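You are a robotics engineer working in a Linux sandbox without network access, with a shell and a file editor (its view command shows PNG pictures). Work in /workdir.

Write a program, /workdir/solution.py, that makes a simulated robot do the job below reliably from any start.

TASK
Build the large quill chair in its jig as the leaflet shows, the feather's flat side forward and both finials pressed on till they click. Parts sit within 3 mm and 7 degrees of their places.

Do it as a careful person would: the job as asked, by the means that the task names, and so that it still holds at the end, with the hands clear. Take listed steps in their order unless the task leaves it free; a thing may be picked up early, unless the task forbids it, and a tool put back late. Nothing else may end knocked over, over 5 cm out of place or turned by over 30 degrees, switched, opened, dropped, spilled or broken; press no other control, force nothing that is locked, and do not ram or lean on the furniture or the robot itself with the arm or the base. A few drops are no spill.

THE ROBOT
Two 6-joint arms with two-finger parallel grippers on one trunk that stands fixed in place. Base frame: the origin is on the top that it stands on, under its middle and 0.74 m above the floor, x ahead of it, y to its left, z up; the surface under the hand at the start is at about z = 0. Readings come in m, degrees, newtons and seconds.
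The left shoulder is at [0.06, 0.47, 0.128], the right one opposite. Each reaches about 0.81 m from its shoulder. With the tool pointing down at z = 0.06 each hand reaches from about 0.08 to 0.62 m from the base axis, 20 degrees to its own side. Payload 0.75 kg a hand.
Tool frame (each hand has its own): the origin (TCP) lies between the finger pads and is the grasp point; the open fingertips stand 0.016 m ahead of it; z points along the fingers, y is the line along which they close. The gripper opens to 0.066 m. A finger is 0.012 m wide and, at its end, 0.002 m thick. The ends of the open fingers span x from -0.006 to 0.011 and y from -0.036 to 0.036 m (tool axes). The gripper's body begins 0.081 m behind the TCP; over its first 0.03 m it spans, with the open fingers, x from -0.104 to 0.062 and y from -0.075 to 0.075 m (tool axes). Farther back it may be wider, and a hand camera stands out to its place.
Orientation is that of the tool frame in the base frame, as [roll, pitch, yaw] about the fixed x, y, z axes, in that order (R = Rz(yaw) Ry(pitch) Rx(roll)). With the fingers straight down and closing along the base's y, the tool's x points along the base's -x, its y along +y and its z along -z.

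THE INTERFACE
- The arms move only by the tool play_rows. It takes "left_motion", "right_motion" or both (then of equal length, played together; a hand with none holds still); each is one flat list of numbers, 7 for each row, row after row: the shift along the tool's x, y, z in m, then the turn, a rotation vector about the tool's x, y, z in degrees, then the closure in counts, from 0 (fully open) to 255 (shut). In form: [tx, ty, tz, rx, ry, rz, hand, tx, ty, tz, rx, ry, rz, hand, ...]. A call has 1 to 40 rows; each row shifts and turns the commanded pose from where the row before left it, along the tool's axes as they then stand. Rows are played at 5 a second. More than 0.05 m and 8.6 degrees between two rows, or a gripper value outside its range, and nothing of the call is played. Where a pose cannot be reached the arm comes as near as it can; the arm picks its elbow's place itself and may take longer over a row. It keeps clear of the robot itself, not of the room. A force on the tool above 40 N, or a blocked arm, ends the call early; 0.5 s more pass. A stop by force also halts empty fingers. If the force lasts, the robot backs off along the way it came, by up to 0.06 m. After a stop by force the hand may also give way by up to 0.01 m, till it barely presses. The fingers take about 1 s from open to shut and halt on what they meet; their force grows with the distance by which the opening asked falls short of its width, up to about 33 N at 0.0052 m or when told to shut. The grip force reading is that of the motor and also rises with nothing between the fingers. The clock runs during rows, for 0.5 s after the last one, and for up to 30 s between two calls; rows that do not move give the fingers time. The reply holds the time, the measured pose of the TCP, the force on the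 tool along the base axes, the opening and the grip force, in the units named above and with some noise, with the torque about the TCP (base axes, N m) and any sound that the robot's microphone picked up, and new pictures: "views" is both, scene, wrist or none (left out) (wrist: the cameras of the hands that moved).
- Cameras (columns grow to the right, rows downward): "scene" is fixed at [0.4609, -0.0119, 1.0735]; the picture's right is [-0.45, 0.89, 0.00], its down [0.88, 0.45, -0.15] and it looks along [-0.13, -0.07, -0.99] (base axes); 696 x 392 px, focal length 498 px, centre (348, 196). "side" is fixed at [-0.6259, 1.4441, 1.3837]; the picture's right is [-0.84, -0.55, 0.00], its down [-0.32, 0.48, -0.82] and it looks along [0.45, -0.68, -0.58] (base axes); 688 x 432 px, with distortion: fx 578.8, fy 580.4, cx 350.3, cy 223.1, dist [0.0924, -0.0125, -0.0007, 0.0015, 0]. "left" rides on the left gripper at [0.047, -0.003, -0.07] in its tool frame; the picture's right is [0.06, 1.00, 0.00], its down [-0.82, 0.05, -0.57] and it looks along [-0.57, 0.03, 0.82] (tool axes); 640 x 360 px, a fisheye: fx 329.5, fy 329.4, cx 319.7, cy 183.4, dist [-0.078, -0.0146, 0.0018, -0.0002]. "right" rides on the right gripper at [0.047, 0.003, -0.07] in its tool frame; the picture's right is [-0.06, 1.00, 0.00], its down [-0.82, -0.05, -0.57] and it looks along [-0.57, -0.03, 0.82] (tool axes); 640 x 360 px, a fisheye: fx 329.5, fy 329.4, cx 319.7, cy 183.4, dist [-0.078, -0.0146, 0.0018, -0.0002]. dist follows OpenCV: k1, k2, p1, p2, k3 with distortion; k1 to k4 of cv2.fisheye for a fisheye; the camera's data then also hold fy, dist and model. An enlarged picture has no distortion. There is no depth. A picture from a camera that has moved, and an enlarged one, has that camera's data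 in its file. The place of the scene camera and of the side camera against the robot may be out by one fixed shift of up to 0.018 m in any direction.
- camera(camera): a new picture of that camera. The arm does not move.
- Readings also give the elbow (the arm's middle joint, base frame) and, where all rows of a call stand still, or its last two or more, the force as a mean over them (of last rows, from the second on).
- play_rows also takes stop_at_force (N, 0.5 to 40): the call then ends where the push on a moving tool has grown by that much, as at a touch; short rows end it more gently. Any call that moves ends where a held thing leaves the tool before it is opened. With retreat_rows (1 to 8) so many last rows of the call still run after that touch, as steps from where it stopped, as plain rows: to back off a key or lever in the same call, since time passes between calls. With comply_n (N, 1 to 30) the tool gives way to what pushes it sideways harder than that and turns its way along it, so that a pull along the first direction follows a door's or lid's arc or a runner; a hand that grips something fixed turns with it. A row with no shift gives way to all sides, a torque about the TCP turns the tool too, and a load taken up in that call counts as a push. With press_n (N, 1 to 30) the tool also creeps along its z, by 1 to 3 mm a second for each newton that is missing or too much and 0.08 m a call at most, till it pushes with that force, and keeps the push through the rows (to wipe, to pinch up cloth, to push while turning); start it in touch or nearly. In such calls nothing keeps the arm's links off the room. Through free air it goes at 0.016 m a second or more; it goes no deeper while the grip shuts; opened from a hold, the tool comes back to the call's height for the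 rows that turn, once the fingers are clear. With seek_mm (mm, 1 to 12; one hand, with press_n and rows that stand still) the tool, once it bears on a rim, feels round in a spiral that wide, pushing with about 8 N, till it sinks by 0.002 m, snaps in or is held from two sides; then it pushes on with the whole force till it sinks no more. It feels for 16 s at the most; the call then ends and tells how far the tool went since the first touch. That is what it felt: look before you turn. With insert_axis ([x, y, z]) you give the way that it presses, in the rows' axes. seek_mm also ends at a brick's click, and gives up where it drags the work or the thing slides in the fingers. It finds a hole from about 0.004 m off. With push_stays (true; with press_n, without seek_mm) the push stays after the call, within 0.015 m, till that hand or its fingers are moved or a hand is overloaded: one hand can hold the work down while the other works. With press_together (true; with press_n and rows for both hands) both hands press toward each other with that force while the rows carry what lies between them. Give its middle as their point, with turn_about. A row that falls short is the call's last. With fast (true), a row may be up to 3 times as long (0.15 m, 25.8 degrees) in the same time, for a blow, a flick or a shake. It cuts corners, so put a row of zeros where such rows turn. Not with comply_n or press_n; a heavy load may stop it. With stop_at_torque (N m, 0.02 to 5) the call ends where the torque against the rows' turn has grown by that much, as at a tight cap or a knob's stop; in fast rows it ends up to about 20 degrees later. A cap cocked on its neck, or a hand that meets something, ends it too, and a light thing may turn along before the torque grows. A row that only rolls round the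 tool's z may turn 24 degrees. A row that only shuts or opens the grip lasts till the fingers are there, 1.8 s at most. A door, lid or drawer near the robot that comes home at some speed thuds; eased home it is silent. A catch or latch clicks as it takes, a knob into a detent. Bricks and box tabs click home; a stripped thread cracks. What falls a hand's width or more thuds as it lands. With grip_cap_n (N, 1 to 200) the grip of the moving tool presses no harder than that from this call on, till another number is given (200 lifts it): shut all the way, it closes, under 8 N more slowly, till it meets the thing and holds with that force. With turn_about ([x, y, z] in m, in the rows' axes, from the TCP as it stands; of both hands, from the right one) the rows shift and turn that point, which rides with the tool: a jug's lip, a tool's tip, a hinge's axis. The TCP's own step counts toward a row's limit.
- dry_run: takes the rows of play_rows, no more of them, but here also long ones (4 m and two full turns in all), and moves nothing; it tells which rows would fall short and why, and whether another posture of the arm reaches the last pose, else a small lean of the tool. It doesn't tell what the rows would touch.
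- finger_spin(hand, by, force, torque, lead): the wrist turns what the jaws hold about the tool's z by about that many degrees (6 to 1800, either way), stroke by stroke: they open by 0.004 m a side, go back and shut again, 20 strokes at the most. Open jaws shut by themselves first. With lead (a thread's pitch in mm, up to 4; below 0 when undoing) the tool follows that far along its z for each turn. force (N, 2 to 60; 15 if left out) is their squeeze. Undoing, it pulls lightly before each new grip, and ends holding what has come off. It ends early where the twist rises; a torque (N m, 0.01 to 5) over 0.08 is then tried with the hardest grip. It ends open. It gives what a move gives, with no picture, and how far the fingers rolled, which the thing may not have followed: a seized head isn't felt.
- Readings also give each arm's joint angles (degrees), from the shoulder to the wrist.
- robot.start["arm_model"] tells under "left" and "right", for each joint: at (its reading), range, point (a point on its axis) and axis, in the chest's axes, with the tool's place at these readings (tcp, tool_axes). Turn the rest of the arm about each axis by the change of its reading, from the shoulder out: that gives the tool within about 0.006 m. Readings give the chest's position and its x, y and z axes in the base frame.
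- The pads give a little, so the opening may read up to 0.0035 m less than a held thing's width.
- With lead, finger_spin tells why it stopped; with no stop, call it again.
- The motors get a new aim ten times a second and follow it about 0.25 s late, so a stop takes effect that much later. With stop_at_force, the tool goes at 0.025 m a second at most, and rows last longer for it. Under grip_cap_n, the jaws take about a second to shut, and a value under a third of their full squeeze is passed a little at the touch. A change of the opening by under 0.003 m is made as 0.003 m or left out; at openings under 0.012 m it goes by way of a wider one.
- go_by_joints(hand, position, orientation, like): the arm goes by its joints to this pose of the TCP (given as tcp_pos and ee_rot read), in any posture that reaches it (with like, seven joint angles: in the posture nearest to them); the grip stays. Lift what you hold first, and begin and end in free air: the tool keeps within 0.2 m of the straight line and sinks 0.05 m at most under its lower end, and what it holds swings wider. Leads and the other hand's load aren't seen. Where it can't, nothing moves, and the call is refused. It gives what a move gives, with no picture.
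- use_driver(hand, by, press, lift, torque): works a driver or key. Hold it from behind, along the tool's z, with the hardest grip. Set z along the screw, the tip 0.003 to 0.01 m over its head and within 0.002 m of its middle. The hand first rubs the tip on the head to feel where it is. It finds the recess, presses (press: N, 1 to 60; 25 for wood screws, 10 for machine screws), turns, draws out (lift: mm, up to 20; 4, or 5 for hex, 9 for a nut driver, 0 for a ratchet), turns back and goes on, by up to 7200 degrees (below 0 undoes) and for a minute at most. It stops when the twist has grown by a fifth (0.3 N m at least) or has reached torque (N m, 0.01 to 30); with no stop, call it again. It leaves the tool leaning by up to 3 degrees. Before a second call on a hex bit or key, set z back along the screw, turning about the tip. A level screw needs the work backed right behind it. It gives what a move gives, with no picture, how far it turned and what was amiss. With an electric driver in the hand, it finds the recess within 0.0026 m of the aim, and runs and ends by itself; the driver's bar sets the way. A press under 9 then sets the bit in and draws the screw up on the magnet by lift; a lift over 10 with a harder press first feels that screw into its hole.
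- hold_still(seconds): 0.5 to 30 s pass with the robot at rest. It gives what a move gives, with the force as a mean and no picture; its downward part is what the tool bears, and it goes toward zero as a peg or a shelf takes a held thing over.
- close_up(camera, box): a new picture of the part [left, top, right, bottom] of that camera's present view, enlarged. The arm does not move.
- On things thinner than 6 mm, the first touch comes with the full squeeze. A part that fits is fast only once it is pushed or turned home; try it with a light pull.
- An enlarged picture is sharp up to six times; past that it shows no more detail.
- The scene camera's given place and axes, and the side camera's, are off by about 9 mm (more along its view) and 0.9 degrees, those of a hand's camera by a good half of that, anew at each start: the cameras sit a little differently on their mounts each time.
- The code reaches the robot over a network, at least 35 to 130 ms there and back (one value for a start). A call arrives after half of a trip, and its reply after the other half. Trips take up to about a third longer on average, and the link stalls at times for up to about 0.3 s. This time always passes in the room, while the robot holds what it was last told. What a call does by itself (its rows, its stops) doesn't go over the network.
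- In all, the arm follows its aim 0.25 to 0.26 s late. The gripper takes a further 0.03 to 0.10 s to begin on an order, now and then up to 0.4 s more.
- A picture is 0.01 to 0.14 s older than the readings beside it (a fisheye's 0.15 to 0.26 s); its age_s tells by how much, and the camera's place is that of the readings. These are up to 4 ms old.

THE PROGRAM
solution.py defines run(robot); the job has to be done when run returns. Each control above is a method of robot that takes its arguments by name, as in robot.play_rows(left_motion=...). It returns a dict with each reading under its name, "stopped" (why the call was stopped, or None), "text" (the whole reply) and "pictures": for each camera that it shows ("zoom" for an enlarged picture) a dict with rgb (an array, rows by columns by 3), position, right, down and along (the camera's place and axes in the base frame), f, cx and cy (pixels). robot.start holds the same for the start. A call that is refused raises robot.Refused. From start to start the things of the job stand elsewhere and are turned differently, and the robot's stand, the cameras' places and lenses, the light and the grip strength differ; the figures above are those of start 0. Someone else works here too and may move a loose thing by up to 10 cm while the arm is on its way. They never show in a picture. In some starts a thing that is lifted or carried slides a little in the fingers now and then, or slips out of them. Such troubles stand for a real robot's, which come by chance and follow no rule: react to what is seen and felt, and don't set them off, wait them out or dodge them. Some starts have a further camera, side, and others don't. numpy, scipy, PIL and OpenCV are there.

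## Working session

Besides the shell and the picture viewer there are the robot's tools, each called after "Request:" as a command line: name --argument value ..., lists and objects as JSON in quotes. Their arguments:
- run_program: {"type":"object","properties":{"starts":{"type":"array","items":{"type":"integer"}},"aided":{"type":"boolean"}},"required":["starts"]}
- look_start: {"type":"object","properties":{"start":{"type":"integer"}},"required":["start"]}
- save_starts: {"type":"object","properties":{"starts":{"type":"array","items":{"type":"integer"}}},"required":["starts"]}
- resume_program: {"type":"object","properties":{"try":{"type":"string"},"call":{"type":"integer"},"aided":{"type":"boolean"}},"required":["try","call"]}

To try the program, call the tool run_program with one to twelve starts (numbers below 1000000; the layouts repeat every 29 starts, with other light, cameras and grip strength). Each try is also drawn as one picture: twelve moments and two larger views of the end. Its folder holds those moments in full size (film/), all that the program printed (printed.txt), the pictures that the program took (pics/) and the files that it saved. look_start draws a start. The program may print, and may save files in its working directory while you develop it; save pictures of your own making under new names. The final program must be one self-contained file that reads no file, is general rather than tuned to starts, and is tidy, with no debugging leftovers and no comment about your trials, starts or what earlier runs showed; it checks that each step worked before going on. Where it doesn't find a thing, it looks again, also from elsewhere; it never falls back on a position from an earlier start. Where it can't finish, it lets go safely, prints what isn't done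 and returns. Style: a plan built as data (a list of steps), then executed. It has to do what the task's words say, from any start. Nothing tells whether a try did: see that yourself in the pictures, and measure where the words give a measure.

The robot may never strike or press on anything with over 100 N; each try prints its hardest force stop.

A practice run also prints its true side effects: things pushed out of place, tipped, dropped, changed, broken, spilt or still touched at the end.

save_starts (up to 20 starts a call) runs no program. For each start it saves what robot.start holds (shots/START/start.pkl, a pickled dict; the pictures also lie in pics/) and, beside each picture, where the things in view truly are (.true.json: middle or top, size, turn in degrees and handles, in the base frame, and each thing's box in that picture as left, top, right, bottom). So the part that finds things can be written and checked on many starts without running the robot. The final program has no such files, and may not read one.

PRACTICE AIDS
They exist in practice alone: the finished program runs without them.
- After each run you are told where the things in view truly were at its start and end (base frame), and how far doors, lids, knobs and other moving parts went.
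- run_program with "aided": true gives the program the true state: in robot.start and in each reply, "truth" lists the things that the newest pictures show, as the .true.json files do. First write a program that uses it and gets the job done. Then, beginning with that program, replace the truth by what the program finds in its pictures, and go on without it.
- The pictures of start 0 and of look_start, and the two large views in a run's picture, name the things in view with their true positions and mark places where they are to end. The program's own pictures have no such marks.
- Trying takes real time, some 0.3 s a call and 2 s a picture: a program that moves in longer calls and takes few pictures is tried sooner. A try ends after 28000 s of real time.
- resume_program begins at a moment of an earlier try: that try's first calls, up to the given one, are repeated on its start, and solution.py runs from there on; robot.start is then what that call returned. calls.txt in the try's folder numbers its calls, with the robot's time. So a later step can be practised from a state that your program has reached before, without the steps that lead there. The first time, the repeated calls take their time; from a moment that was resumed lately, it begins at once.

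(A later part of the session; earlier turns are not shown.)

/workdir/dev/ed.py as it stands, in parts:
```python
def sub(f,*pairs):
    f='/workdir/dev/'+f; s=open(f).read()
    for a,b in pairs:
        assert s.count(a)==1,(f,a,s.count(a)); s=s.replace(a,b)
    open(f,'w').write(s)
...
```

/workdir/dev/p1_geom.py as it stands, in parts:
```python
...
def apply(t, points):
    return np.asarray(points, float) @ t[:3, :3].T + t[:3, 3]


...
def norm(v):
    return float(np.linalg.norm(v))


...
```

```bash
cd /workdir/dev; cat p5_bench.py; cat exp3.py alb.py det.py devlib.py draw.py ed.py
```

```text
# ---------------------------------------------------------------- the bench: what is where

# Where each hand's camera looks at first: x, y on its own side, distance, turn and lean.
SURVEY = [(0, 130, 300, 20, 0), (-40, 320, 280, 0, -20), (130, 320, 280, -15, -20), (90, 60, 280, 20, -15),
          (-20, 130, 190, -30, 25), (0, 180, 200, 60, 5)]


def find_mat(pictures):
    """The mat's pose in the robot's base frame, roughly, from the green area in the pictures."""
    cell = 5.0
    ground = grid(np.arange(0, 800, cell), np.arange(-750, 750, cell), [MAT])
    votes = np.zeros(len(ground), np.float32)
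    for picture in pictures:
        view = View(picture)
        uv = view.project(apply(inv(view.given), ground))
        r, g, b = sample(view.smooth, uv[:, None])[:, 0].T + 4
        bright = view.inside(uv) & (r + g + b > np.median(view.grey))
        votes += bright * ((g > 1.06 * r) * (g < 1.75 * r) * 1.0 - 0.6 * (r > 1.15 * g) * (g > 1.2 * b))
    best = (-np.inf,)
    for yaw in np.arange(-20, 21, 1.0) * DEG:
        x, y, _ = np.abs(grid(*[np.arange(-90, 91) * cell] * 2, [0]) @ rot(Z, yaw)).T
        sheet = ((x < 160) & (y < 400)).reshape(181, 181).astype(np.float32)
        score = cv2.filter2D(votes.reshape(160, 300), -1, sheet, borderType=cv2.BORDER_CONSTANT).ravel()
        score[np.abs(ground[:, 1]) > 300] = -np.inf
        best = max(best, (score.max(), yaw, score.argmax()))
    return flat(*ground[best[2], :2], 0, best[1])


def pointing(point, heading=0.0, lean=0.0):
    """A tool pose whose fingers lean from straight down toward a heading, the camera below them."""
    return pose(point, rot(Z, heading) @ rot(Y, -lean) @ np.diag([-1.0, 1, -1]))


@functools.lru_cache(None)
def hand_balls(width):
    """Balls (centres and radii, in the tool's frame) that cover the hand with a margin."""
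    balls = []
    for back in (0, 3, 6, 10, 14, 19, 24, 30, 36, 43, 50, 57, 64):
        a, b, c, d = np.array(finger_section(back))
        ring = np.vstack([np.linspace(a, c, 3 + back // 12), np.linspace(b, d, 3 + back // 12)])
        balls += [np.c_[side, np.full(len(ring), 0.8 + 0.06 * back)] for side in both_fingers(ring, width)]
    for xs, ys, zs, radius in (((-28, -14, 0, 14, 28), np.linspace(-68, 68, 11), (-88, -104), 13),
                               ((-97, -80, -63, -46), (-21, -7, 7, 21), (-88, -104), 13),
                               ((-85, -55), (0,), (-125,), 30), ((48,), (-8, 8), (-72, -90), 19),
                               ((0,), (0,), (-140, -170, -200), 45)):
        points = grid(xs, ys, zs)
        balls.append(np.c_[points, np.full(len(points), radius)])
    for side in both_fingers(grid((-18, 1, 20), (14, 28), (-55, -70)), width):
        balls.append(np.c_[side, np.full(len(side), 11)])
    return np.vstack(balls)


class Bench:
    """The arms, the believed poses of all things, and looking and travelling among them."""

    SLACK = spread(0.15, 0.15)

    def __init__(self, robot):
        self.robot = robot
        self.arms = [Arm(robot, "left"), Arm(robot, "right")]
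        self.mat = Body("mat", board_shape(), np.eye(4))
        self.room = Body("room", room_shape(), np.eye(4))
        self.jig = Part("jig", flat(-35, 0, MAT), spread((1.5, 1.5, 0.05), (0.05, 0.05, 1)))
        racked = ([("leg", 95, y, MAT) for y in (300, 252, 204, 156)]
                  + [("post", 105, -156, 13), ("post", 105, -268, 13), ("feather", 105, -212, 13)])
        self.parts = [Part(kind, flat(*at), spread(0.3, 0.5)) for kind, *at in racked]
        self.album = []
        self.parts += [Part(kind) for kind in ("stretcher", "seat", "pad", "rail", "crest", "finial", "finial")]

    def standing(self):
        """The parts whose places are known and which no hand holds."""
        return [p for p in [self.jig] + self.parts if p.pose is not None and not p.rides]

    # ------------------------------------------------------------ moving among things

    def clearance(self, arm, tool, width, load=None, ignore=()):
        """The least distance from the hand, and from a load's points in its frame, to anything else."""
        balls = hand_balls(2 * round(width / 2))
        if load is not None:
            balls = np.vstack([balls, np.c_[load, np.ones(len(load))]])
        points, radii = apply(tool, balls[:, :3]), balls[:, 3]
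        least = self.room.shape.gap(points[::2] if points[:, 2].min() > 60 else points)
        least = (least - (radii[::2] if points[:, 2].min() > 60 else radii)).min()
        low = points[:, 2] - radii < 60
        if low.any():
            least = min(least, (self.mat.shape.gap(points[low]) - radii[low]).min())
        for part in self.standing():
            near = np.linalg.norm(points - part.centre(), axis=1) - radii < part.radius + min(least, 30)
            if near.any() and part not in ignore:
                least = min(least, (part.shape.gap(apply(inv(part.pose), points[near])) - radii[near]).min())
        return least

    def travel(self, arm, goal):
        """Go to the goal's joint angles by a way that keeps clear of everything."""
        load = apply(arm.eye @ arm.held.pose, arm.held.hull) if arm.held else None

        def room_at(q):
            tool = arm.tool(q)
            return tool[:3, 3], self.clearance(arm, tool, arm.width, load)

        def clear(a, b):
            count = 2 + int(np.abs(b - a) @ (550, 550, 450, 200, 220, 80) / 14)
            for q in np.linspace(a, b, count)[np.argsort(np.abs(np.linspace(-1, 1, count)))]:
                at, room = room_at(q)
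                if room < min([16] + [r - 1.5 + 0.12 * norm(at - p) for p, r in ends]):
                    return False
            return True

        def raised(q):
            tool = arm.tool(q)
            ways = [arm.reach(pose((0, 0, up)) @ tool) for up in (50, 110, 190)]
            ways += [arm.reach(tool @ pose((0, 0, -70)))]
            ways += [q - np.array([0, up, 0, 0, -up, 0]) * DEG for up in (12, 25, 40)]
            return [q] + [w for w in ways if w is not None and arm.allows(w) and clear(q, w)]

        ends = [room_at(arm.q), room_at(goal)]
        if clear(arm.q, goal):
            return arm.follow([goal])
        pairs = list(itertools.product(raised(arm.q), raised(goal)))
        pairs.sort(key=lambda p: norm(p[0] - arm.q) + norm(p[1] - p[0]) + norm(goal - p[1]))
        for middle in (None, np.array([(arm.q[0] + goal[0]) / 2, -0.45, 1.7, 0, 1.3, (arm.q[5] + goal[5]) / 2])):
            for a, b in pairs:
                way = [a, b] if middle is None else [a, middle, b]
                if all(clear(u, v) for u, v in zip(way, way[1:])):
                    return arm.follow(way + [goal])
        raise Trouble(f"no clear way for the {arm.hand} arm")

    def rest_pose(self, arm):
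        return arm.solve(pointing(arm.shoulder * (1, 0.95, 0) + (210, 0, 270), -0.1 * arm.side))

    def make_way(self, arm):
        """Send the other arm back to its own side."""
        for other in self.arms:
            if other is not arm and np.abs(other.q - self.rest_pose(other)).max() > 0.1:
                self.travel(other, self.rest_pose(other))

    def gaze(self, arm, point, distance, turn=0.0, lean=0.0):
        """Bring the camera to look at a point from a distance, near the given turn and lean; False if it can't."""
        out = apply(arm.stand, arm.shoulder)
        heading = np.arctan2(point[1] - out[1], point[0] - out[0]) + turn * DEG
        changes = sorted(grid((0, 25, -25, 50, -50, 90, -90), (0, 10, -10, 20, 30, 45), (0, 40, 90)),
                         key=lambda c: np.abs(c) @ (0.5, 1, 0.7))
        for more_turn, more_lean, back in changes:
            tool = pointing((0, 0, 0), heading + more_turn * DEG, (lean + more_lean) * DEG)
            camera = tool @ arm.eye
            tool[:3, 3] = point - camera[:3, 3] - (distance + back) * camera[:3, :3] @ unit((0, -0.22, 1))
            q = arm.reach(tool)
            if q is not None and strain(q) < 3 and self.clearance(arm, tool, 66) > 12:
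                self.make_way(arm)
                self.travel(arm, q)
                arm.play([arm.order])
                return True
        return False

    # ------------------------------------------------------------ looking

    def shoot(self, arm, spots=()):
        """A wide picture and enlarged ones of spots (point, radius)."""
        pictures = [arm.picture()]
        for point, radius in spots:
            c = apply(inv(arm.camera()), point)
            if c[2] > 20:
                pictures.append(arm.picture(c, int(np.clip(700 * radius / norm(c), 100, 260))))
        views = [View(picture) for picture in pictures]
        for view in views:
            block_fingers(view, arm.eye, arm.width)
        return views

    def in_sight(self, view, arm):
        things = []
        for part in self.standing():
            c = apply(inv(view.pose), part.centre())
            if c[2] > -part.radius and np.abs(c[:2]).max() < 0.8 * c[2] + 1.3 * part.radius:
                things.append(part)
        return [self.mat] + things + ([arm.held] if arm.held else [])

    def register(self, arm, views, doubted=()):
        """Fit the camera and all things in sight but the doubted ones; learn the arm's errors from it."""
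        view = views[0]
        q = arm.solve(view.given @ inv(arm.mount))
        view.pose, j = arm.predict(q, True)
        view.cov = 2 * (j @ arm.error_cov @ j.T + arm.MISFIT)
        bodies = self.in_sight(view, arm)
        used = [b for b in bodies if b not in doubted and not b.rides]
        lost = len(arm.sights) < 5
        if lost:
            view.pose = self.lock_on(view, bodies, used, 0.1 if arm.sights else 0.3)
        guess, info = view.pose, np.linalg.inv(view.cov)
        before = [(part, part.pose, part.cov) for part in used[1:]]
        for part in used[1:]:
            part.cov = part.cov + self.SLACK
        fit(views, bodies, used, used[1:], (6, 4, 3, 2))
        for part, place, cov in before:
            if part.seen < 15 or part.share() < 0.45:
                part.pose, part.cov = place, cov
        seen, matched = (sum(getattr(b, k) for b in used) for k in ("seen", "matched"))
        if matched > (0.62 if lost else 0.4) * seen + 20:
            arm.learn(q, view.pose, np.linalg.inv(view.cov) - info, info @ to_twist(inv(guess) @ view.pose))
            arm.last_sight = (q, to_twist(inv(arm.predict(q)) @ view.pose))
            return True
        for view in views:
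            view.pose = arm.camera(q)
        return False

    def lock_on(self, view, bodies, used, angle):
        """The camera's pose while the arm's errors are still little known."""
        cov, best = view.cov, (0, view.pose)
        for shift in ((0, 0, 0), (0, 0, 0), (25, 0, 0), (-25, 0, 0), (0, 25, 0), (0, -25, 0)):
            view.pose = best[1] @ pose(shift)
            for place in [view.pose] + swivel(view, bodies, used, angle):
                view.pose, view.cov = place, spread(25, 4)
                fit([view], bodies, used, [], (14, 11, 8, 5, 3))
                share = sum(b.matched for b in used) / (sum(b.seen for b in used) + 50)
                best = max(best, (share, view.pose), key=lambda b: b[0])
            if best[0] > 0.72:
                break
            angle = 0.12
        view.cov = cov
        return best[1]

    def measure(self, arm, views, part, starts, cov):
        """Fit a part from each of several starting poses, the camera fixed; keep the best fit."""
        view, results = views[0], []
        place, certainty = view.pose, view.cov
        bodies = [b for b in self.in_sight(view, arm) if b is not part] + [part]
        for k, start in enumerate(starts):
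            part.pose, part.cov, view.cov = start, cov, spread(0.01, 0.002)
            fit(views, bodies, [part], [part], (9, 6, 4, 3, 2) if k else (6, 4, 3, 2))
            results.append((part.matched - 0.35 * part.seen + 3 * (k == 0), part.pose, part.cov, part.seen, part.matched))
            view.pose = place
        view.cov = certainty
        _, part.pose, part.cov, part.seen, part.matched = max(results, key=lambda r: r[0])
        return part.share()

    def likely(self, arm, view, part, moves, apart):
        """The part's pose, and those few of the moved poses that suit the picture best."""
        bodies = [b for b in self.in_sight(view, arm) if b is not part] + [part]
        p, t, _, _ = view.edges(part, bodies, 5)
        if len(p) < 8:
            return [part.pose]
        places = moves @ part.pose
        thin = slice(None, None, len(p) // 150 + 1)
        scores = rate(view, p[thin], t[thin], places if part.rides else inv(view.pose) @ places, 2)
        where = (places @ np.c_[part.hull[[0, len(part.hull) // 2, -1]], np.ones(3)].T).reshape(len(places), -1)
        return [part.pose] + [places[k] for k in peaks(scores, where, apart, 3)]

    # ------------------------------------------------------------ finding loose parts

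    def rests(self, part):
        """The ways in which a part may lie, as poses at the origin."""
        on_side = {"finial": (85, 6.5), "leg": (89, 6), "post": (91, 7), "feather": (90, 5)}.get(part.name)
        if on_side is None:
            return [np.eye(4)]
        return [pose((0, 0, on_side[1]), rot(Y, on_side[0] * DEG))]

    def spot(self, arm, view, part):
        """Search one picture for a loose part; returns how well the best place fits, and that place."""
        r, g, b = cv2.split(cv2.blur(view.smooth, (3, 3)) + 2)
        foreign = np.pad((r > 1.03 * g) | (view.blocked > 0), 1)
        to_cam, found = inv(view.pose), []
        ground = grid(np.arange(-300, 270, 3.0), np.arange(-560, 560, 3.0), [0])
        ground[:, 2] = np.where((np.abs(ground[:, :2]) < (160, 400)).all(1), MAT, 0)
        if part.name in ("stretcher", "seat", "rail", "crest"):
            battens = Shape()
            battens.boxes = self.mat.shape.boxes[3:]
            ground[battens.gap(ground) < 36, 2] = 16
        c = apply(to_cam, ground)
        ground = ground[view.inside(view.project(c), 10) & (c[:, 2] < 480) & (c[:, 2] > 30)]
        for other in self.standing():
            if other is not part:
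                ground = ground[other.shape.gap(apply(inv(other.pose), ground + (0, 0, 6))) > 4]
        if len(ground) < 50:
            return 0, None
        cores = np.array([(lo + hi) / 2 for lo, hi in part.shape.boxes] + [(a + b) / 2 for a, b, *_ in part.shape.rods]
                         + [c for c, _ in part.shape.balls])[:8]
        period = 2 * np.pi / (part.turns if part.turns < 24 and part.name != "feather" else 1)
        middle = ground[np.linalg.norm(view.project(apply(to_cam, ground)) - view.size * (0.5, 0.4), axis=1).argmin()]
        for rest in self.rests(part):
            rest = pose(-apply(rest, part.middle) * (1, 1, 0)) @ rest
            for yaw in np.linspace(0, period, int(period * max(part.radius, 14) / 5), endpoint=False):
                lying = flat(0, 0, 0, yaw) @ rest
                uv = view.project(apply(to_cam, ground[:, None] + apply(lying, cores)))
                u, v = np.clip(uv + 1.5, 0, view.size + 1).astype(int).transpose(2, 0, 1)
                spots = ground[foreign[v, u].mean(1) > 0.7]
                if not len(spots):
                    continue
                p, t, _, start, ok = part.shape.outline(inv(to_cam @ pose(middle) @ lying)[:3, 3])
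                ok &= ~part.shape.hides(start, inv(to_cam @ pose(middle) @ lying)[:3, 3])
                p, t = p[ok], t[ok]
                places = np.tile(lying, (len(spots), 1, 1))
                places[:, :3, 3] += spots
                for count, keep in ((24, 150), (140, 5)):
                    thin = np.linspace(0, len(p) - 1, count).astype(int)
                    scores = rate(view, p[thin], t[thin], to_cam @ places, 3)
                    order = np.argsort(-scores)[:keep]
                    places, scores = places[order], scores[order]
                found += zip(scores, places)
        if not found:
            return 0, None
        scores, places = np.array([f[0] for f in found]), np.array([f[1] for f in found])
        ends = np.array([part.middle, part.middle + (part.radius, 0, 0)])
        where = np.array([apply(place, ends).ravel() for place in places])
        best = (0, None)
        for k in peaks(scores, where, 8, 6):
            share = self.measure(arm, [view], part, [places[k]] * 2, self.lying_doubt(part))
            whole = len(part.shape.outline(inv(view.relative(part))[:3, 3])[0])
            best = max(best, (share * min(1, part.seen / 40) * self.coloured(view, part), part.pose), key=lambda b: b[0])
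        part.pose = None
        return best

    def lying_doubt(self, part):
        if part.name in ("stretcher", "seat", "rail", "crest", "pad"):
            return spread((4, 4, 4), (4, 4, 6))
        return spread((1.5, 4, 4), (12, 3, 0.1))

    def coloured(self, view, part):
        return 1.0

    def survey(self):
        """Find the mat, learn each arm's errors and look over the kit."""
        for arm in self.arms:
            arm.jump(self.rest_pose(arm))
        overviews = [self.robot.camera(camera="scene")["pictures"]["scene"]]
        for arm in self.arms:
            pictures = []
            for y, turn in ((300, 0.6), (230, -0.5)):
                arm.follow([arm.solve(pointing((270, y * arm.side, 290), turn * arm.side, -0.2))], rest=4)
                pictures.append(arm.picture())
            overviews += pictures
            arm.eye, share = sight_fingers([View(p) for p in pictures], arm.mount, arm.width)
            if share < 0.4:
                raise Trouble(f"the {arm.hand} camera does not make out the fingers")
        stand = inv(find_mat(overviews))
        for arm in self.arms:
            arm.stand = stand
        for arm in self.arms:
            failed = []
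            for x, y, distance, turn, lean in SURVEY:
                if self.gaze(arm, np.array([x, y * arm.side, MAT]), distance, turn * arm.side, lean):
                    views = self.shoot(arm)
                    (self.album if self.register(arm, views) else failed).append((arm, views[0]))
            self.album += [(arm, view) for _, view in failed if self.register(arm, [view])]
            if len(arm.sights) < 4:
                raise Trouble(f"the {arm.hand} camera does not make out the mat")


def strain(q):
    """How awkward a posture is."""
    waist, _, elbow, roll, pitch, spin = q / DEG
    return ((roll / 70) ** 2 + (spin / 130) ** 2 + (max(0, 55 - elbow) / 22) ** 2 + (max(0, elbow - 140) / 25) ** 2
            + (max(0, 32 - pitch) / 14) ** 2 + (max(0, pitch - 105) / 14) ** 2)


import pickle,time
def run(robot):
    np.set_printoptions(precision=2,suppress=True,linewidth=200)
    b=Bench(robot); t0=time.process_time(); reg=b.register
    def register(arm,views,**k):
        g=views[0].pose; ok=reg(arm,views,**k); d=to_twist(inv(g)@views[0].pose); u=b.in_sight(views[0],arm)
        print(arm.hand,ok,int(sum(x.matched for x in u)),sum(x.seen for x in u),d[:3],d[3:]/DEG,file=open('log.txt','a')); return ok
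    b.register=register
    try: b.survey()
    finally:
        pickle.dump(dict(album=[(a.hand,dict(rgb=v.rgb.astype('uint8'),f=v.f,cx=v.centre[0]+.5,cy=v.centre[1]+.5,position=[0,0,0],right=X,down=Y,along=Z),v.pose,a.eye) for a,v in b.album],start={k:v for k,v in robot.start.items()}),open('album.pkl','wb'))
    for a in b.arms: print(a.hand,len(a.sights),(a.stand@from_twist(a.errors[:6]))[:3,3].round(),'eye-kin',to_twist(inv(a.mount@from_twist(a.errors[18:]))@a.eye)*[1,1,1,57,57,57])
    print('cpu',round(time.process_time()-t0))
from devlib import *
class R: pass
def load(run):
    D=pickle.load(open(f'../runs/{run}/album.pkl','rb')); r=R(); r.start=D['start']; b=Bench(r); b.album=[]
    for h,p,T,eye in D['album']:
        a=b.arms[h=='right']; a.eye=eye=pose((3.7*(run<"013"),0,0))@eye; v=View(p,T); block_fingers(v,eye,66); b.album.append((a,v))
    return b
if __name__=='__main__':
    b=load(sys.argv[1]); ims=[]
    for a,v in b.album:
        im=draw(v,b.in_sight(v,a)); im[cv2.morphologyEx(v.blocked,cv2.MORPH_GRADIENT,np.ones((2,2)))[::-1,::-1]>0]=(0,255,255); ims.append(cv2.resize(im,(400,400),interpolation=cv2.INTER_AREA))
    sheet(ims,4)
from alb import *
from top import Y0
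os.chdir('..'); sys.path.insert(0,'.'); from tab import truth; os.chdir('dev')
NM={'stretcher':'quill stretcher frame','seat':'maple seat frame','rail':'maple back rail','crest':'arched crest rail','pad':'drop-in seat pad','finial':'brass finial'}
for run in sys.argv[1:]:
    b=load(run); s=int(run.split('start')[1])%29; T=truth(s)
    for part in b.parts[7:13]:
        t0=time.time(); out=[]
        tr=[(np.array(t['centre'])*1000-[360,Y0[s],0],t['yaw']) for t in T if t['name']==NM[part.name]]
        for a,v in b.album:
            sc,P=b.spot(a,v,part)
            if P is None: continue
            d,y=min((norm(apply(P,part.middle)-c),y) for c,y in tr)
            out.append(f'{sc:.2f}'+(f'({d:.0f},{wrap(yaw_of(P)-(y+90)*DEG,2*np.pi/part.turns)/DEG:.0f})' if d<15 else 'x'))
        print(s,part.name,*out,f'{time.time()-t0:.0f}s')
import json,glob,pickle,os,sys,time
for _f in sorted(glob.glob('/workdir/dev/p[0-9]*.py')): exec(compile(open(_f).read(),_f,'exec'))
np.set_printoptions(precision=2,suppress=True,linewidth=200)
def loadpic(f):
    c=json.load(open(f[:-3]+'json')); c['rgb']=cv2.imread(f)[...,::-1].copy(); return c
exec(open('/workdir/dev/draw.py').read())
def sheet(ims,n,name='m'):
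    ims=list(ims)+[ims[0]*0]*(-len(ims)%n)
    cv2.imwrite(f'/workdir/pics/{name}.png',np.vstack([np.hstack(ims[i:i+n]) for i in range(0,len(ims),n)]))
def draw(v,bodies,scale=1,gain=None):
    im=v.rgb[...,::-1]; im=np.clip(255*(im/np.percentile(im,99))**.75,0,255).astype(np.uint8)
    im=np.ascontiguousarray(cv2.resize(im,None,fx=scale,fy=scale,interpolation=cv2.INTER_CUBIC))
    for b in bodies:
        m=v.edges(b,bodies,5)
        if not len(m[0]): continue
        n,fd,w=v.match(b,m,3); uv=v.project(apply(v.relative(b),m[0])); d=np.abs(((fd-uv)*n).sum(1))
        for p,ww,dd in zip(uv,w,d):
            cv2.circle(im,tuple(int(x) for x in ((p+.5)*scale-.5)*16),int(16*scale**.5),(0,255,0) if ww>.3 and dd<1.2*v.zoom else (255,0,255),-1,cv2.LINE_AA,4)
    return np.ascontiguousarray(im[::-1,::-1])
def sub(f,*pairs):
    f='/workdir/dev/'+f; s=open(f).read()
    for a,b in pairs:
        assert s.count(a)==1,(f,a,s.count(a)); s=s.replace(a,b)
    open(f,'w').write(s)
def between(f,a,b,new):
    f='/workdir/dev/'+f; s=open(f).read(); assert s.count(a)==1,(a,s.count(a)); i=s.index(a); j=s.index(b,i) if b else len(s)
    open(f,'w').write(s[:i]+new+s[j:])
```

```bash
cd /workdir; cat tab.py; head -40 tab.txt; ls; ls runs shots | head -80; cat dev/top.py
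```

```text
import json,glob,sys,pickle,os
import numpy as np
def truth(s):
    out={}
    for f in glob.glob(f'shots/{s}/pics/*.true.json'):
        for t in json.load(open(f))['things']:
            out[(t['name'],tuple(t['centre']))]=t
    return list(out.values())
if __name__=='__main__':
  S=sorted(int(x) for x in os.listdir('shots'))
  names=['chair job board','weighted chair jig','swan quill leg','quill stretcher frame','maple seat frame','long quill post','maple back rail','feather splat','arched crest rail','drop-in seat pad','brass finial']
  for s in S:
    T=truth(s)
    print(s,[(t['name'],t['centre'],t['yaw']) for t in T if t['name'] in names[:2]],[os.path.basename(f)[4:-4] for f in glob.glob(f'shots/{s}/pics/*side.png')],set(t['name'] for t in T)-set(names))
  for n in names[2:]:
    print('==',n)
    for s in S:
        T=truth(s)
        b=[t for t in T if t['name']=='weighted chair jig']
        if not b: print(s,'no jig');continue
        bc=np.array(b[0]['centre']); 
        L=[t for t in T if t['name']==n]
        print(s,' | '.join('%s y%.0f t%.0f z%s'%(np.round((np.array(t['centre'])-[bc[0],bc[1],0])*1000).astype(int),t['yaw'],t['tilt'],np.round(np.array(t['foot_top_z'])*1000).astype(int)) for t in sorted(L,key=lambda t:t['centre'][1])))
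0 [('weighted chair jig', [0.325, -0.08, 0.023], -90.0), ('chair job board', [0.36, -0.08, 0.014], -90.0)] ['side'] set()
1 [('weighted chair jig', [0.325, -0.13, 0.023], -90.0), ('chair job board', [0.36, -0.13, 0.014], -90.0)] ['side'] set()
2 [('weighted chair jig', [0.325, 0.02, 0.023], -90.0), ('chair job board', [0.36, 0.02, 0.014], -90.0)] ['side'] set()
3 [('weighted chair jig', [0.325, -0.08, 0.023], -90.0), ('chair job board', [0.36, -0.08, 0.014], -90.0)] ['side'] set()
4 [('weighted chair jig', [0.325, 0.02, 0.023], -90.0), ('chair job board', [0.36, 0.02, 0.014], -90.0)] ['side'] set()
5 [('weighted chair jig', [0.325, -0.13, 0.023], -90.0), ('chair job board', [0.36, -0.13, 0.014], -90.0)] ['side'] set()
6 [('weighted chair jig', [0.325, 0.02, 0.023], -90.0), ('chair job board', [0.36, 0.02, 0.014], -90.0)] ['side'] set()
7 [('weighted chair jig', [0.325, 0.02, 0.023], -90.0), ('chair job board', [0.36, 0.02, 0.014], -90.0)] ['side'] set()
8 [('weighted chair jig', [0.325, 0.02, 0.023], -90.0), ('chair job board', [0.36, 0.02, 0.014], -90.0)] ['side'] set()
9 [('weighted chair jig', [0.325, 0.02, 0.023], -90.0), ('chair job board', [0.36, 0.02, 0.014], -90.0)] ['side'] set()
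10 [('weighted chair jig', [0.325, 0.02, 0.023], -90.0), ('chair job board', [0.36, 0.02, 0.014], -90.0)] ['side'] set()
11 [('weighted chair jig', [0.325, -0.13, 0.023], -90.0)] ['side'] {'teal t-shirt'}
12 [('weighted chair jig', [0.325, 0.02, 0.023], -90.0), ('chair job board', [0.36, 0.02, 0.014], -90.0)] ['side'] set()
13 [('weighted chair jig', [0.325, 0.02, 0.023], -90.0), ('chair job board', [0.36, 0.02, 0.014], -90.0)] ['side'] set()
14 [('weighted chair jig', [0.325, 0.02, 0.023], -90.0), ('chair job board', [0.36, 0.02, 0.014], -90.0)] ['side'] set()
15 [('weighted chair jig', [0.325, -0.13, 0.023], -90.0), ('chair job board', [0.36, -0.13, 0.014], -90.0)] ['side'] set()
16 [('weighted chair jig', [0.325, 0.02, 0.023], -90.0), ('chair job board', [0.36, 0.02, 0.014], -90.0)] ['side'] set()
17 [('weighted chair jig', [0.325, 0.02, 0.023], -90.0), ('chair job board', [0.36, 0.02, 0.014], -90.0)] ['side'] set()
18 [('weighted chair jig', [0.325, 0.02, 0.023], -90.0), ('chair job board', [0.36, 0.02, 0.014], -90.0)] ['side'] set()
19 [('weighted chair jig', [0.325, -0.13, 0.023], -90.0)] ['side'] {'teal t-shirt'}
20 [('weighted chair jig', [0.325, 0.02, 0.023], -90.0), ('chair job board', [0.36, 0.02, 0.014], -90.0)] ['side'] set()
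21 [('weighted chair jig', [0.325, -0.13, 0.023], -90.0)] ['side'] {'teal t-shirt'}
22 [('weighted chair jig', [0.325, -0.08, 0.023], -90.0), ('chair job board', [0.36, -0.08, 0.014], -90.0)] ['side'] set()
23 [('weighted chair jig', [0.325, 0.02, 0.023], -90.0), ('chair job board', [0.36, 0.02, 0.014], -90.0)] ['side'] set()
24 [('weighted chair jig', [0.325, 0.02, 0.023], -90.0), ('chair job board', [0.36, 0.02, 0.014], -90.0)] ['side'] set()
25 [('weighted chair jig', [0.325, 0.02, 0.023], -90.0), ('chair job board', [0.36, 0.02, 0.014], -90.0)] ['side'] set()
26 [('weighted chair jig', [0.325, -0.13, 0.023], -90.0), ('chair job board', [0.36, -0.13, 0.014], -90.0)] ['side'] set()
27 [('weighted chair jig', [0.325, 0.02, 0.023], -90.0), ('chair job board', [0.36, 0.02, 0.014], -90.0)] ['side'] set()
28 [('weighted chair jig', [0.325, 0.02, 0.023], -90.0), ('chair job board', [0.36, 0.02, 0.014], -90.0)] ['side'] set()
29 [('weighted chair jig', [0.325, -0.08, 0.023], -90.0), ('chair job board', [0.36, -0.08, 0.014], -90.0)] ['side'] set()
30 [('weighted chair jig', [0.325, -0.13, 0.023], -90.0)] ['side'] {'teal t-shirt'}
31 [('weighted chair jig', [0.325, 0.02, 0.023], -90.0), ('chair job board', [0.36, 0.02, 0.014], -90.0)] ['side'] set()
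32 [('weighted chair jig', [0.325, -0.08, 0.023], -90.0), ('chair job board', [0.36, -0.08, 0.014], -90.0)] ['side'] set()
58 [('weighted chair jig', [0.325, -0.08, 0.023], -90.0), ('chair job board', [0.36, -0.08, 0.014], -90.0)] ['side'] set()
== swan quill leg
0 [130 156  54] y-90 t0 z[10 97] | [130 204  54] y-90 t0 z[10 97] | [130 252  54] y-90 t0 z[10 97] | [130 300  54] y-90 t0 z[10 97]
1 [130 156  54] y-90 t0 z[10 97] | [130 204  54] y-90 t0 z[10 97] | [130 252  54] y-90 t0 z[10 97] | [130 300  54] y-90 t0 z[10 97]
2 [130 156  54] y-90 t0 z[10 97] | [130 204  54] y-90 t0 z[10 97] | [130 252  54] y-90 t0 z[10 97] | [130 300  54] y-90 t0 z[10 97]
3 [130 156  54] y-90 t0 z[10 97] | [130 204  54] y-90 t0 z[10 97] | [130 252  54] y-90 t0 z[10 97] | [130 300  54] y-90 t0 z[10 97]
4 [130 156  54] y-90 t0 z[10 97] | [130 204  54] y-90 t0 z[10 97] | [130 252  54] y-90 t0 z[10 97] | [130 300  54] y-90 t0 z[10 97]
dev
pics
runs
shots
solution.py
start0
tab.py
tab.txt
runs:
002_start1
004_start11
005_start11
006_start11
007_start0
008_start0
008_start29
008_start3
009_start0
010_start0
011_start29
011_start32
012_start0
012_start1
012_start7

shots:
0
1
10
11
12
13
14
15
16
17
18
19
2
20
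21
22
23
24
25
26
27
28
29
3
30
31
32
4
5
58
6
7
8
9
from devlib import *
Y0={}
for l in open('../tab.txt'):
    if "'weighted chair jig', [" in l: Y0[int(l.split()[0])]=eval(l.split("jig', ")[1].split(']')[0]+']')[1]*1000
if __name__=='__main__':
  ims=[]
  for s in range(29):
    best=None
    for n in('scene','side'):
        p=loadpic(f'../shots/{s}/pics/000_{n}.png'); C=camera_of(p)
        g=np.stack(np.meshgrid(np.arange(260,100,-2.),np.arange(500,-500,-2.),[0],indexing='ij'),-1)[:,:,0]+[360,Y0[s],0]
        c=apply(inv(C),g); x=c[...,:2]/c[...,2:]; x=x*(1+p.get('dist',[0])[0]*(x*x).sum(-1,keepdims=True)); uv=(x*p['f']+[p['cx'],p['cy']]).astype('f4')
        im=cv2.remap(p['rgb'][...,::-1].copy(),uv[...,0],uv[...,1],cv2.INTER_LINEAR); sc=(im.min(2)>110).sum()*(1 if n=='scene' else .3)
        if best is None or sc>best[0]: best=(sc,im)
    im=best[1]; cv2.putText(im,f'{s} {Y0[s]:.0f}',(5,20),0,.5,(0,255,255),2)
    for y in range(-400,401,100): cv2.line(im,((500-y)//2,30),((500-y)//2,50),(0,0,255),1)
    cv2.line(im,(0,40),(500,40),(0,0,255),1); ims.append(im)
  sheet(ims,3)
```

View /workdir/start0/pics/000_scene.png

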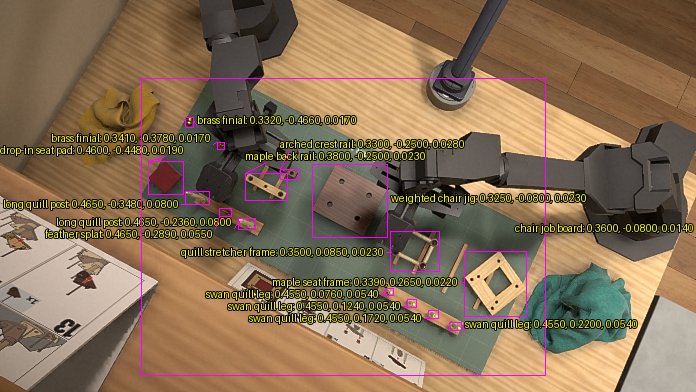

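View /workdir/start0/pics/000_side.png

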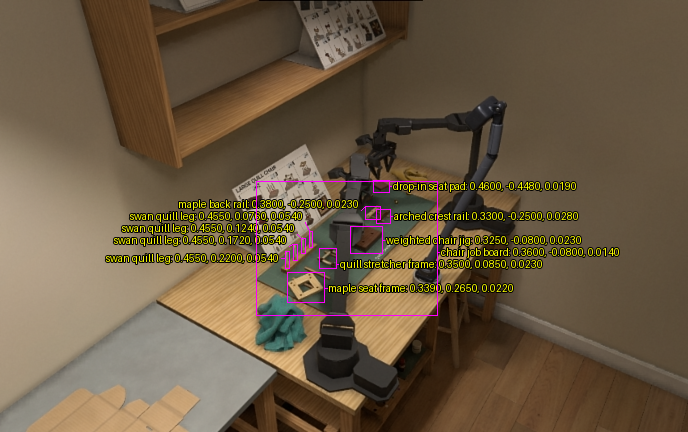

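```bash
cd /workdir; awk '/== maple seat/,/== long/' tab.txt | head -32; awk '/== arched/,0' tab.txt | grep -v -E '^(29|30|31|32|58) '
```

```text
== maple seat frame
0 [ 14 345  22] y-117 t7 z[ 9 35]
1 [-45 338  21] y-110 t7 z[10 32]
2 [-39 342  20] y38 t6 z[10 30]
3 [ -9 286  23] y-61 t0 z[18 28]
4 [-66 331  20] y131 t5 z[ 9 31]
5 [-37 314  22] y60 t7 z[10 34]
6 [  6 286  23] y-112 t0 z[18 28]
7 [-60 327  20] y165 t6 z[10 30]
8 [ 24 268  22] y91 t9 z[10 35]
9 [-13 337  21] y-114 t7 z[10 32]
10 [  7 316  23] y-34 t0 z[18 28]
11 [-34 310  22] y-160 t6 z[10 34]
12 [-47 280  20] y-18 t7 z[10 31]
13 [ 42 345  22] y-177 t8 z[10 33]
14 [ 39 284  23] y149 t0 z[18 28]
15 [-52 334  21] y-99 t7 z[10 31]
16 [ 42 325  23] y-80 t8 z[10 36]
17 [ 32 349  21] y126 t7 z[ 8 34]
18 [205 339  14] y-100 t9 z[ 0 27]
19 [-53 316  20] y-157 t6 z[10 31]
20 [-52 293  21] y-122 t5 z[10 32]
21 [ -7 350  21] y-53 t7 z[ 8 34]
22 [-21 310  23] y-7 t0 z[18 28]
23 [-20 316  23] y63 t0 z[18 28]
24 [-57 317  20] y141 t6 z[10 30]
25 [-54 291  20] y-89 t7 z[10 31]
26 [154 390  15] y80 t0 z[10 20]
27 [ 17 349  21] y-163 t7 z[ 9 33]
28 [-35 359  20] y-169 t7 z[ 9 32]
29 [ 14 345  22] y-117 t7 z[ 9 35]
30 [-46 338  21] y-110 t7 z[10 32]
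== arched crest rail
0 [   5 -170   28] y-90 t0 z[18 39]
1 [ 183 -149   20] y96 t0 z[10 31]
2 [102  40  20] y-99 t0 z[10 31]
3 [   5 -170   28] y-90 t0 z[18 39]
4 [104 -97  20] y-88 t0 z[10 31]
5 [160 -69  20] y80 t0 z[10 31]
6 [   5 -170   28] y-90 t0 z[18 39]
7 [161 -34  20] y-56 t0 z[10 31]
8 [129 -70  20] y48 t0 z[10 31]
9 [143 -78  20] y30 t0 z[10 31]
10 [   5 -170   28] y-90 t0 z[18 39]
11 [116  46  20] y112 t0 z[10 31]
12 [  97 -166   20] y84 t0 z[10 31]
13 [182 -69  20] y93 t0 z[10 31]
14 [  22 -147   28] y94 t0 z[18 39]
15 [136  -4  20] y-55 t0 z[10 31]
16 [   5 -170   28] y-90 t0 z[18 39]
17 [   5 -170   28] y-90 t0 z[18 39]
18 [123 -47  20] y75 t0 z[10 31]
19 [ 150 -102   20] y-164 t0 z[10 31]
20 [147  66  20] y-43 t0 z[10 31]
21 [   5 -170   28] y-90 t0 z[18 39]
22 [148 -26  20] y158 t0 z[10 31]
23 [132 -51  20] y-33 t0 z[10 31]
24 [117 -79  20] y-68 t0 z[10 31]
25 [   5 -170   28] y-90 t0 z[18 39]
26 [181 -22  20] y-94 t0 z[10 31]
27 [131 -94  20] y-150 t0 z[10 31]
28 [110  -4  20] y54 t0 z[10 31]
== drop-in seat pad
0 [ 135 -368   19] y165 t0 z[10 28]
1 [ -12 -307   19] y-131 t0 z[10 28]
2 [ 160 -372   19] y-4 t0 z[10 28]
3 [ -48 -296   19] y71 t0 z[10 28]
4 [  55 -304   19] y130 t0 z[10 28]
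5 [ -40 -367   19] y55 t0 z[10 28]
6 [  -8 -298   19] y-18 t0 z[10 28]
7 [ 128 -342   19] y-96 t0 z[10 28]
8 [  42 -301   19] y1 t0 z[10 28]
9 [ 111 -328   19] y-173 t0 z[10 28]
10 [ 168 -366   19] y-93 t0 z[10 28]
11 [ 110 -375   19] y-112 t0 z[10 28]
12 [ 144 -356   19] y-74 t0 z[10 28]
13 [  16 -394   19] y-151 t0 z[10 28]
14 [ -38 -290   19] y-25 t0 z[10 28]
15 [ -42 -374   19] y76 t0 z[10 28]
16 [ 106 -322   19] y-15 t0 z[10 28]
17 [ -50 -279   19] y-46 t0 z[10 28]
18 [ -37 -285   19] y-54 t0 z[10 28]
19 [ -55 -319   19] y-15 t0 z[10 28]
20 [ -76 -230   19] y-88 t0 z[10 28]
21 [ 139 -358   19] y10 t0 z[10 28]
22 [ -20 -350   19] y8 t0 z[10 28]
23 [ -89 -225   19] y-64 t0 z[10 28]
24 [ 119 -390   19] y-27 t0 z[10 28]
25 [ 145 -352   19] y-80 t0 z[10 28]
26 [ -91 -228   19] y104 t0 z[10 28]
27 [ 110 -392   19] y48 t0 z[10 28]
28 [ 174 -365   19] y-110 t0 z[10 28]
== brass finial
0 [   7 -386   17] y129 t86 z[ 8 27] | [  16 -298   17] y-106 t86 z[ 8 27]
1 [  48 -398   17] y74 t86 z[ 9 26] | [ 105 -317   17] y-21 t86 z[ 8 27]
2 [  15 -428    7] y-147 t87 z[-4 18] | [ 143 -323   17] y-56 t86 z[ 8 27]
3 [  47 -429    7] y25 t86 z[-2 17] | [  26 -276   17] y-145 t86 z[ 8 27]
4 [  -2 -240   17] y-19 t86 z[ 8 27] | [  78 -239   17] y89 t86 z[ 8 27]
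5 [   2 -276   17] y-71 t86 z[ 8 27] | [  86 -269   17] y-67 t86 z[ 8 27]
6 [  90 -324   17] y-148 t86 z[ 8 27] | [  60 -313   17] y3 t86 z[ 8 27]
7 [ -25 -371   17] y89 t86 z[ 8 27] | [ 224 -269    7] y0 t86 z[-2 17]
8 [  60 -393   17] y32 t86 z[ 8 27] | [  96 -363   17] y-84 t86 z[ 8 27]
9 [  58 -376   17] y142 t86 z[ 8 27] | [  14 -370   17] y133 t86 z[ 8 27]
10 [  23 -342   17] y131 t86 z[ 8 27] | [ 185 -229   17] y-120 t86 z[ 8 27]
11 [   5 -429    7] y-136 t87 z[-4 18] | [   2 -339   17] y112 t86 z[ 8 27]
12 [ -54 -387   17] y-166 t86 z[ 8 27] | [ 102 -294   17] y-113 t86 z[ 8 27]
13 [ 183 -264   17] y173 t86 z[ 8 27] | [  25 -257   17] y149 t86 z[ 8 27]
14 [  -7 -398   17] y98 t86 z[ 8 27] | [  99 -351   17] y-91 t86 z[ 8 27]
15 [  29 -417    7] y-56 t87 z[-4 18] | [  -1 -248   17] y-136 t86 z[ 8 27]
16 [   3 -445    7] y119 t87 z[-4 18] | [ 194 -270   17] y-134 t87 z[ 9 25]
17 [  62 -411    7] y-152 t86 z[-2 17] | [ -21 -396   17] y-66 t86 z[ 8 27]
18 [ 146 -354   17] y-39 t86 z[ 8 27] | [ 103 -281   17] y-41 t86 z[ 8 27]
19 [ 113 -389   17] y-117 t86 z[ 8 27] | [  94 -346   17] y-5 t86 z[ 8 27]
20 [  96 -387   17] y-166 t86 z[ 8 27] | [  19 -270   17] y97 t86 z[ 8 27]
21 [  67 -387   17] y51 t86 z[ 8 27] | [ -17 -370   17] y-41 t86 z[ 8 27]
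22 [ 179 -348   17] y-86 t86 z[ 8 27] | [  29 -258   17] y108 t86 z[ 8 27]
23 [ -51 -371   17] y33 t86 z[ 8 27] | [  93 -311   17] y137 t86 z[ 8 27]
24 [  26 -255   17] y143 t86 z[ 8 27] | [ 242 -244    7] y-4 t86 z[-2 17]
25 [  64 -392   17] y-66 t86 z[ 8 27] | [ -43 -227   17] y-179 t86 z[ 8 27]
26 [  28 -305   17] y-54 t86 z[ 8 27] | [  77 -262   17] y-175 t86 z[ 8 27]
27 [ -13 -385   17] y170 t86 z[ 8 27] | [  18 -302   17] y126 t86 z[ 8 27]
28 [ -29 -383   17] y107 t86 z[ 8 27] | [ 185 -249   17] y-154 t86 z[ 8 27]
```

```bash
cd /workdir/dev; python - <<'E'
from ed import *
sub('det.py',("d,y=min((norm(apply(P,part.middle)-c),y) for c,y in tr)","d,y=min([(norm(apply(P,part.middle)-c),y) for c,y in tr]+[(999,0)])"))
E
time python det.py 012_start0 012_start7; python alb.py 012_start0
```

```text
0 stretcher 0.78x 0.83x 0.37x 0.31x 0.83x 0.84x 0.35x 0.37x 0.25x 0.36x 0.68x 0.56x 14s
0 seat 0.34x 0.78x 0.27x 0.35x 0.59x 0.38x 0.52x 0.48x 0.41x 0.40x 0.73x 0.63x 18s
0 pad 0.61x 0.67x 0.55x 0.47x 0.43x 0.75x 0.58x 0.93x 0.96x 0.66x 0.78x 0.70x 7s
0 rail 0.55x 0.49x 0.46x 0.51x 0.69x 0.41x 0.84x 0.60x 0.86x 0.58x 0.92x 0.87x 7s
0 crest 0.58x 0.63x 0.55x 0.52x 0.55x 0.69x 0.79x 0.82x 0.51x 0.69x 0.87x 0.89x 8s
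0 finial 0.26x 0.32x 0.34x 0.33x 0.21x 0.30x 0.24x 0.38x 0.44x 0.28x 0.23x 0.23x 5s
7 stretcher 0.80x 0.33x 0.21x 0.30x 0.80x 0.85x 0.36x 0.40x 0.34x 0.30x 0.68x 0.52x 12s
7 seat 0.49x 0.69x 0.39x 0.26x 0.46x 0.37x 0.45x 0.43x 0.36x 0.29x 0.75x 0.55x 18s
7 pad 0.63x 0.60x 0.51x 0.79x 0.33x 0.39x 0.59x 0.52x 0.97x 0.45x 0.77x 0.59x 6s
7 rail 0.57x 0.43x 0.83x 0.59x 0.56x 0.58x 0.84x 0.73x 0.61x 0.48x 0.91x 0.88x 7s
7 crest 0.75x 0.48x 0.78x 0.78x 0.69x 0.49x 0.85x 0.82x 0.66x 0.88x 0.53x 0.76x 8s
7 finial 0.24x 0.27x 0.35x 0.28x 0.58x 0.37x 0.32x 0.53x 0.35x 0.17x 0.20x 0.37x 5s
real	1m56.000s
user	2m9.704s
sys	0m1.219s
```

```bash
cd /workdir; sed -i "s#f'shots/{s}#f'/workdir/shots/{s}#" tab.py; echo ok
```

```text
ok
```

View /workdir/pics/m.png

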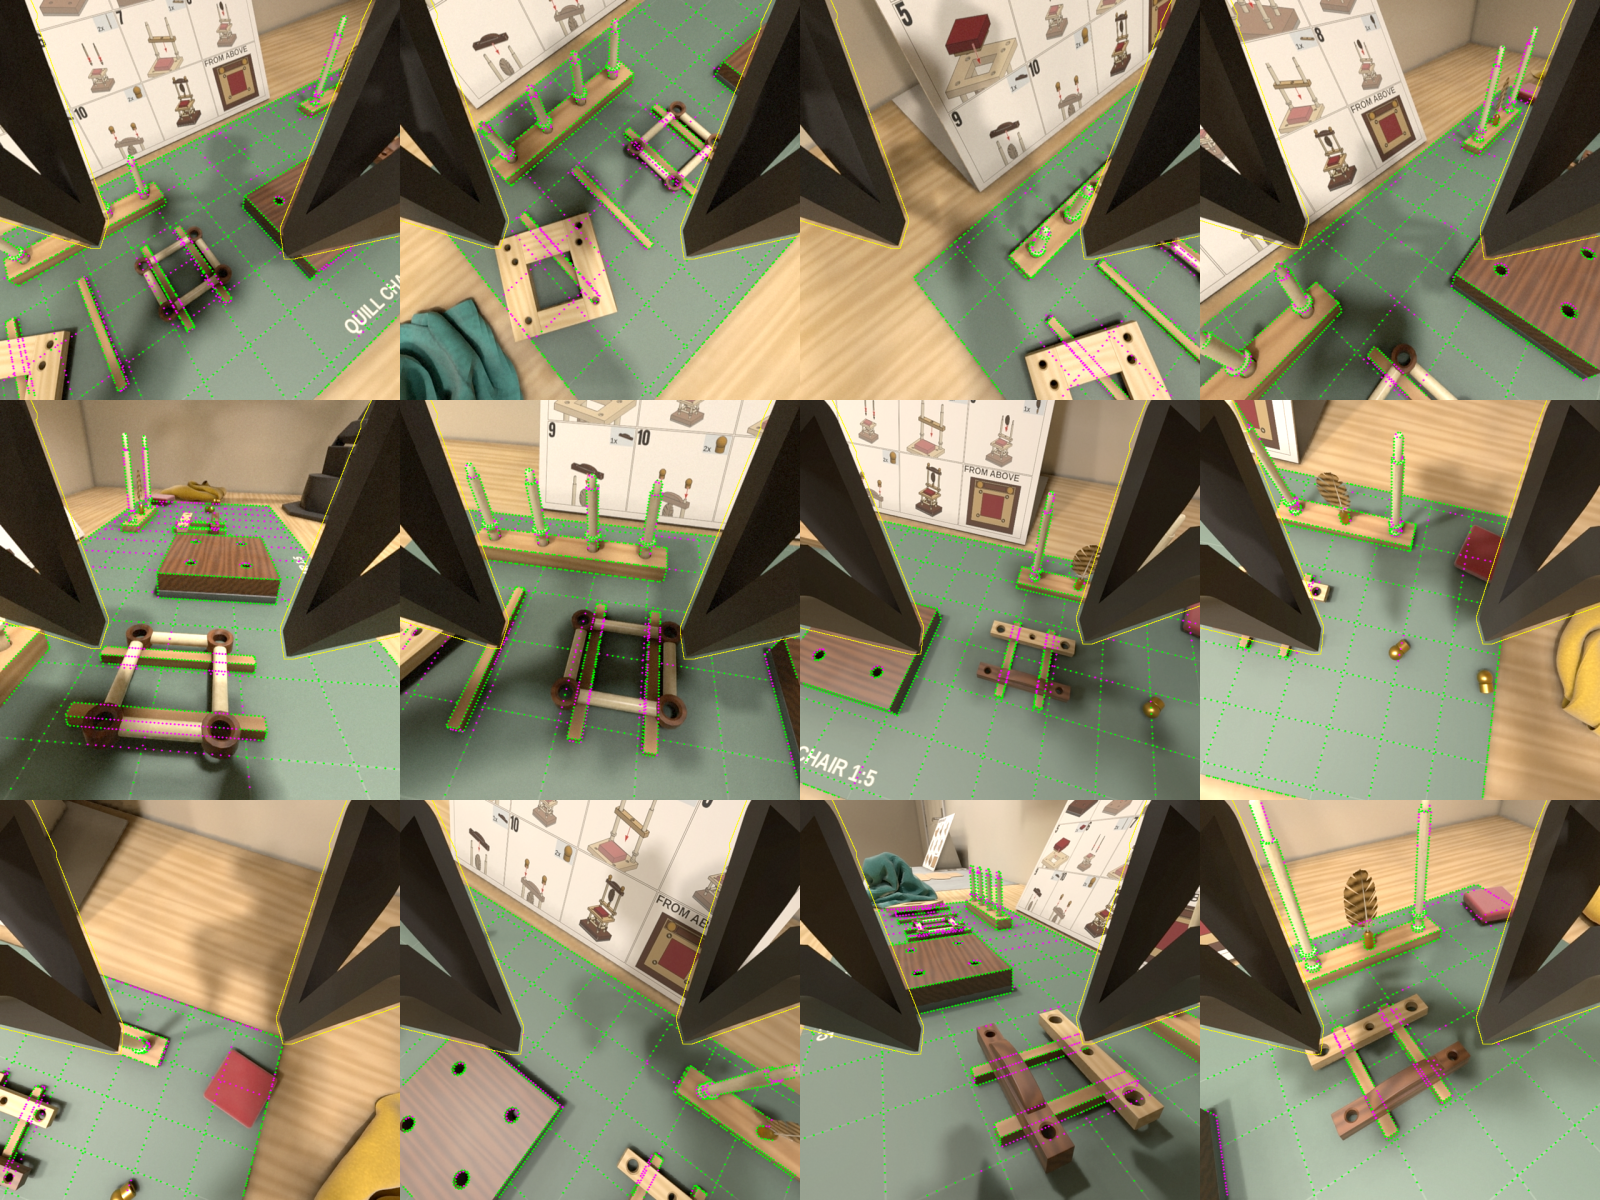

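```bash
cd /workdir/dev; cat p[1-5]*.py exp3.py > ../solution.py
```

```text
(no output)
```

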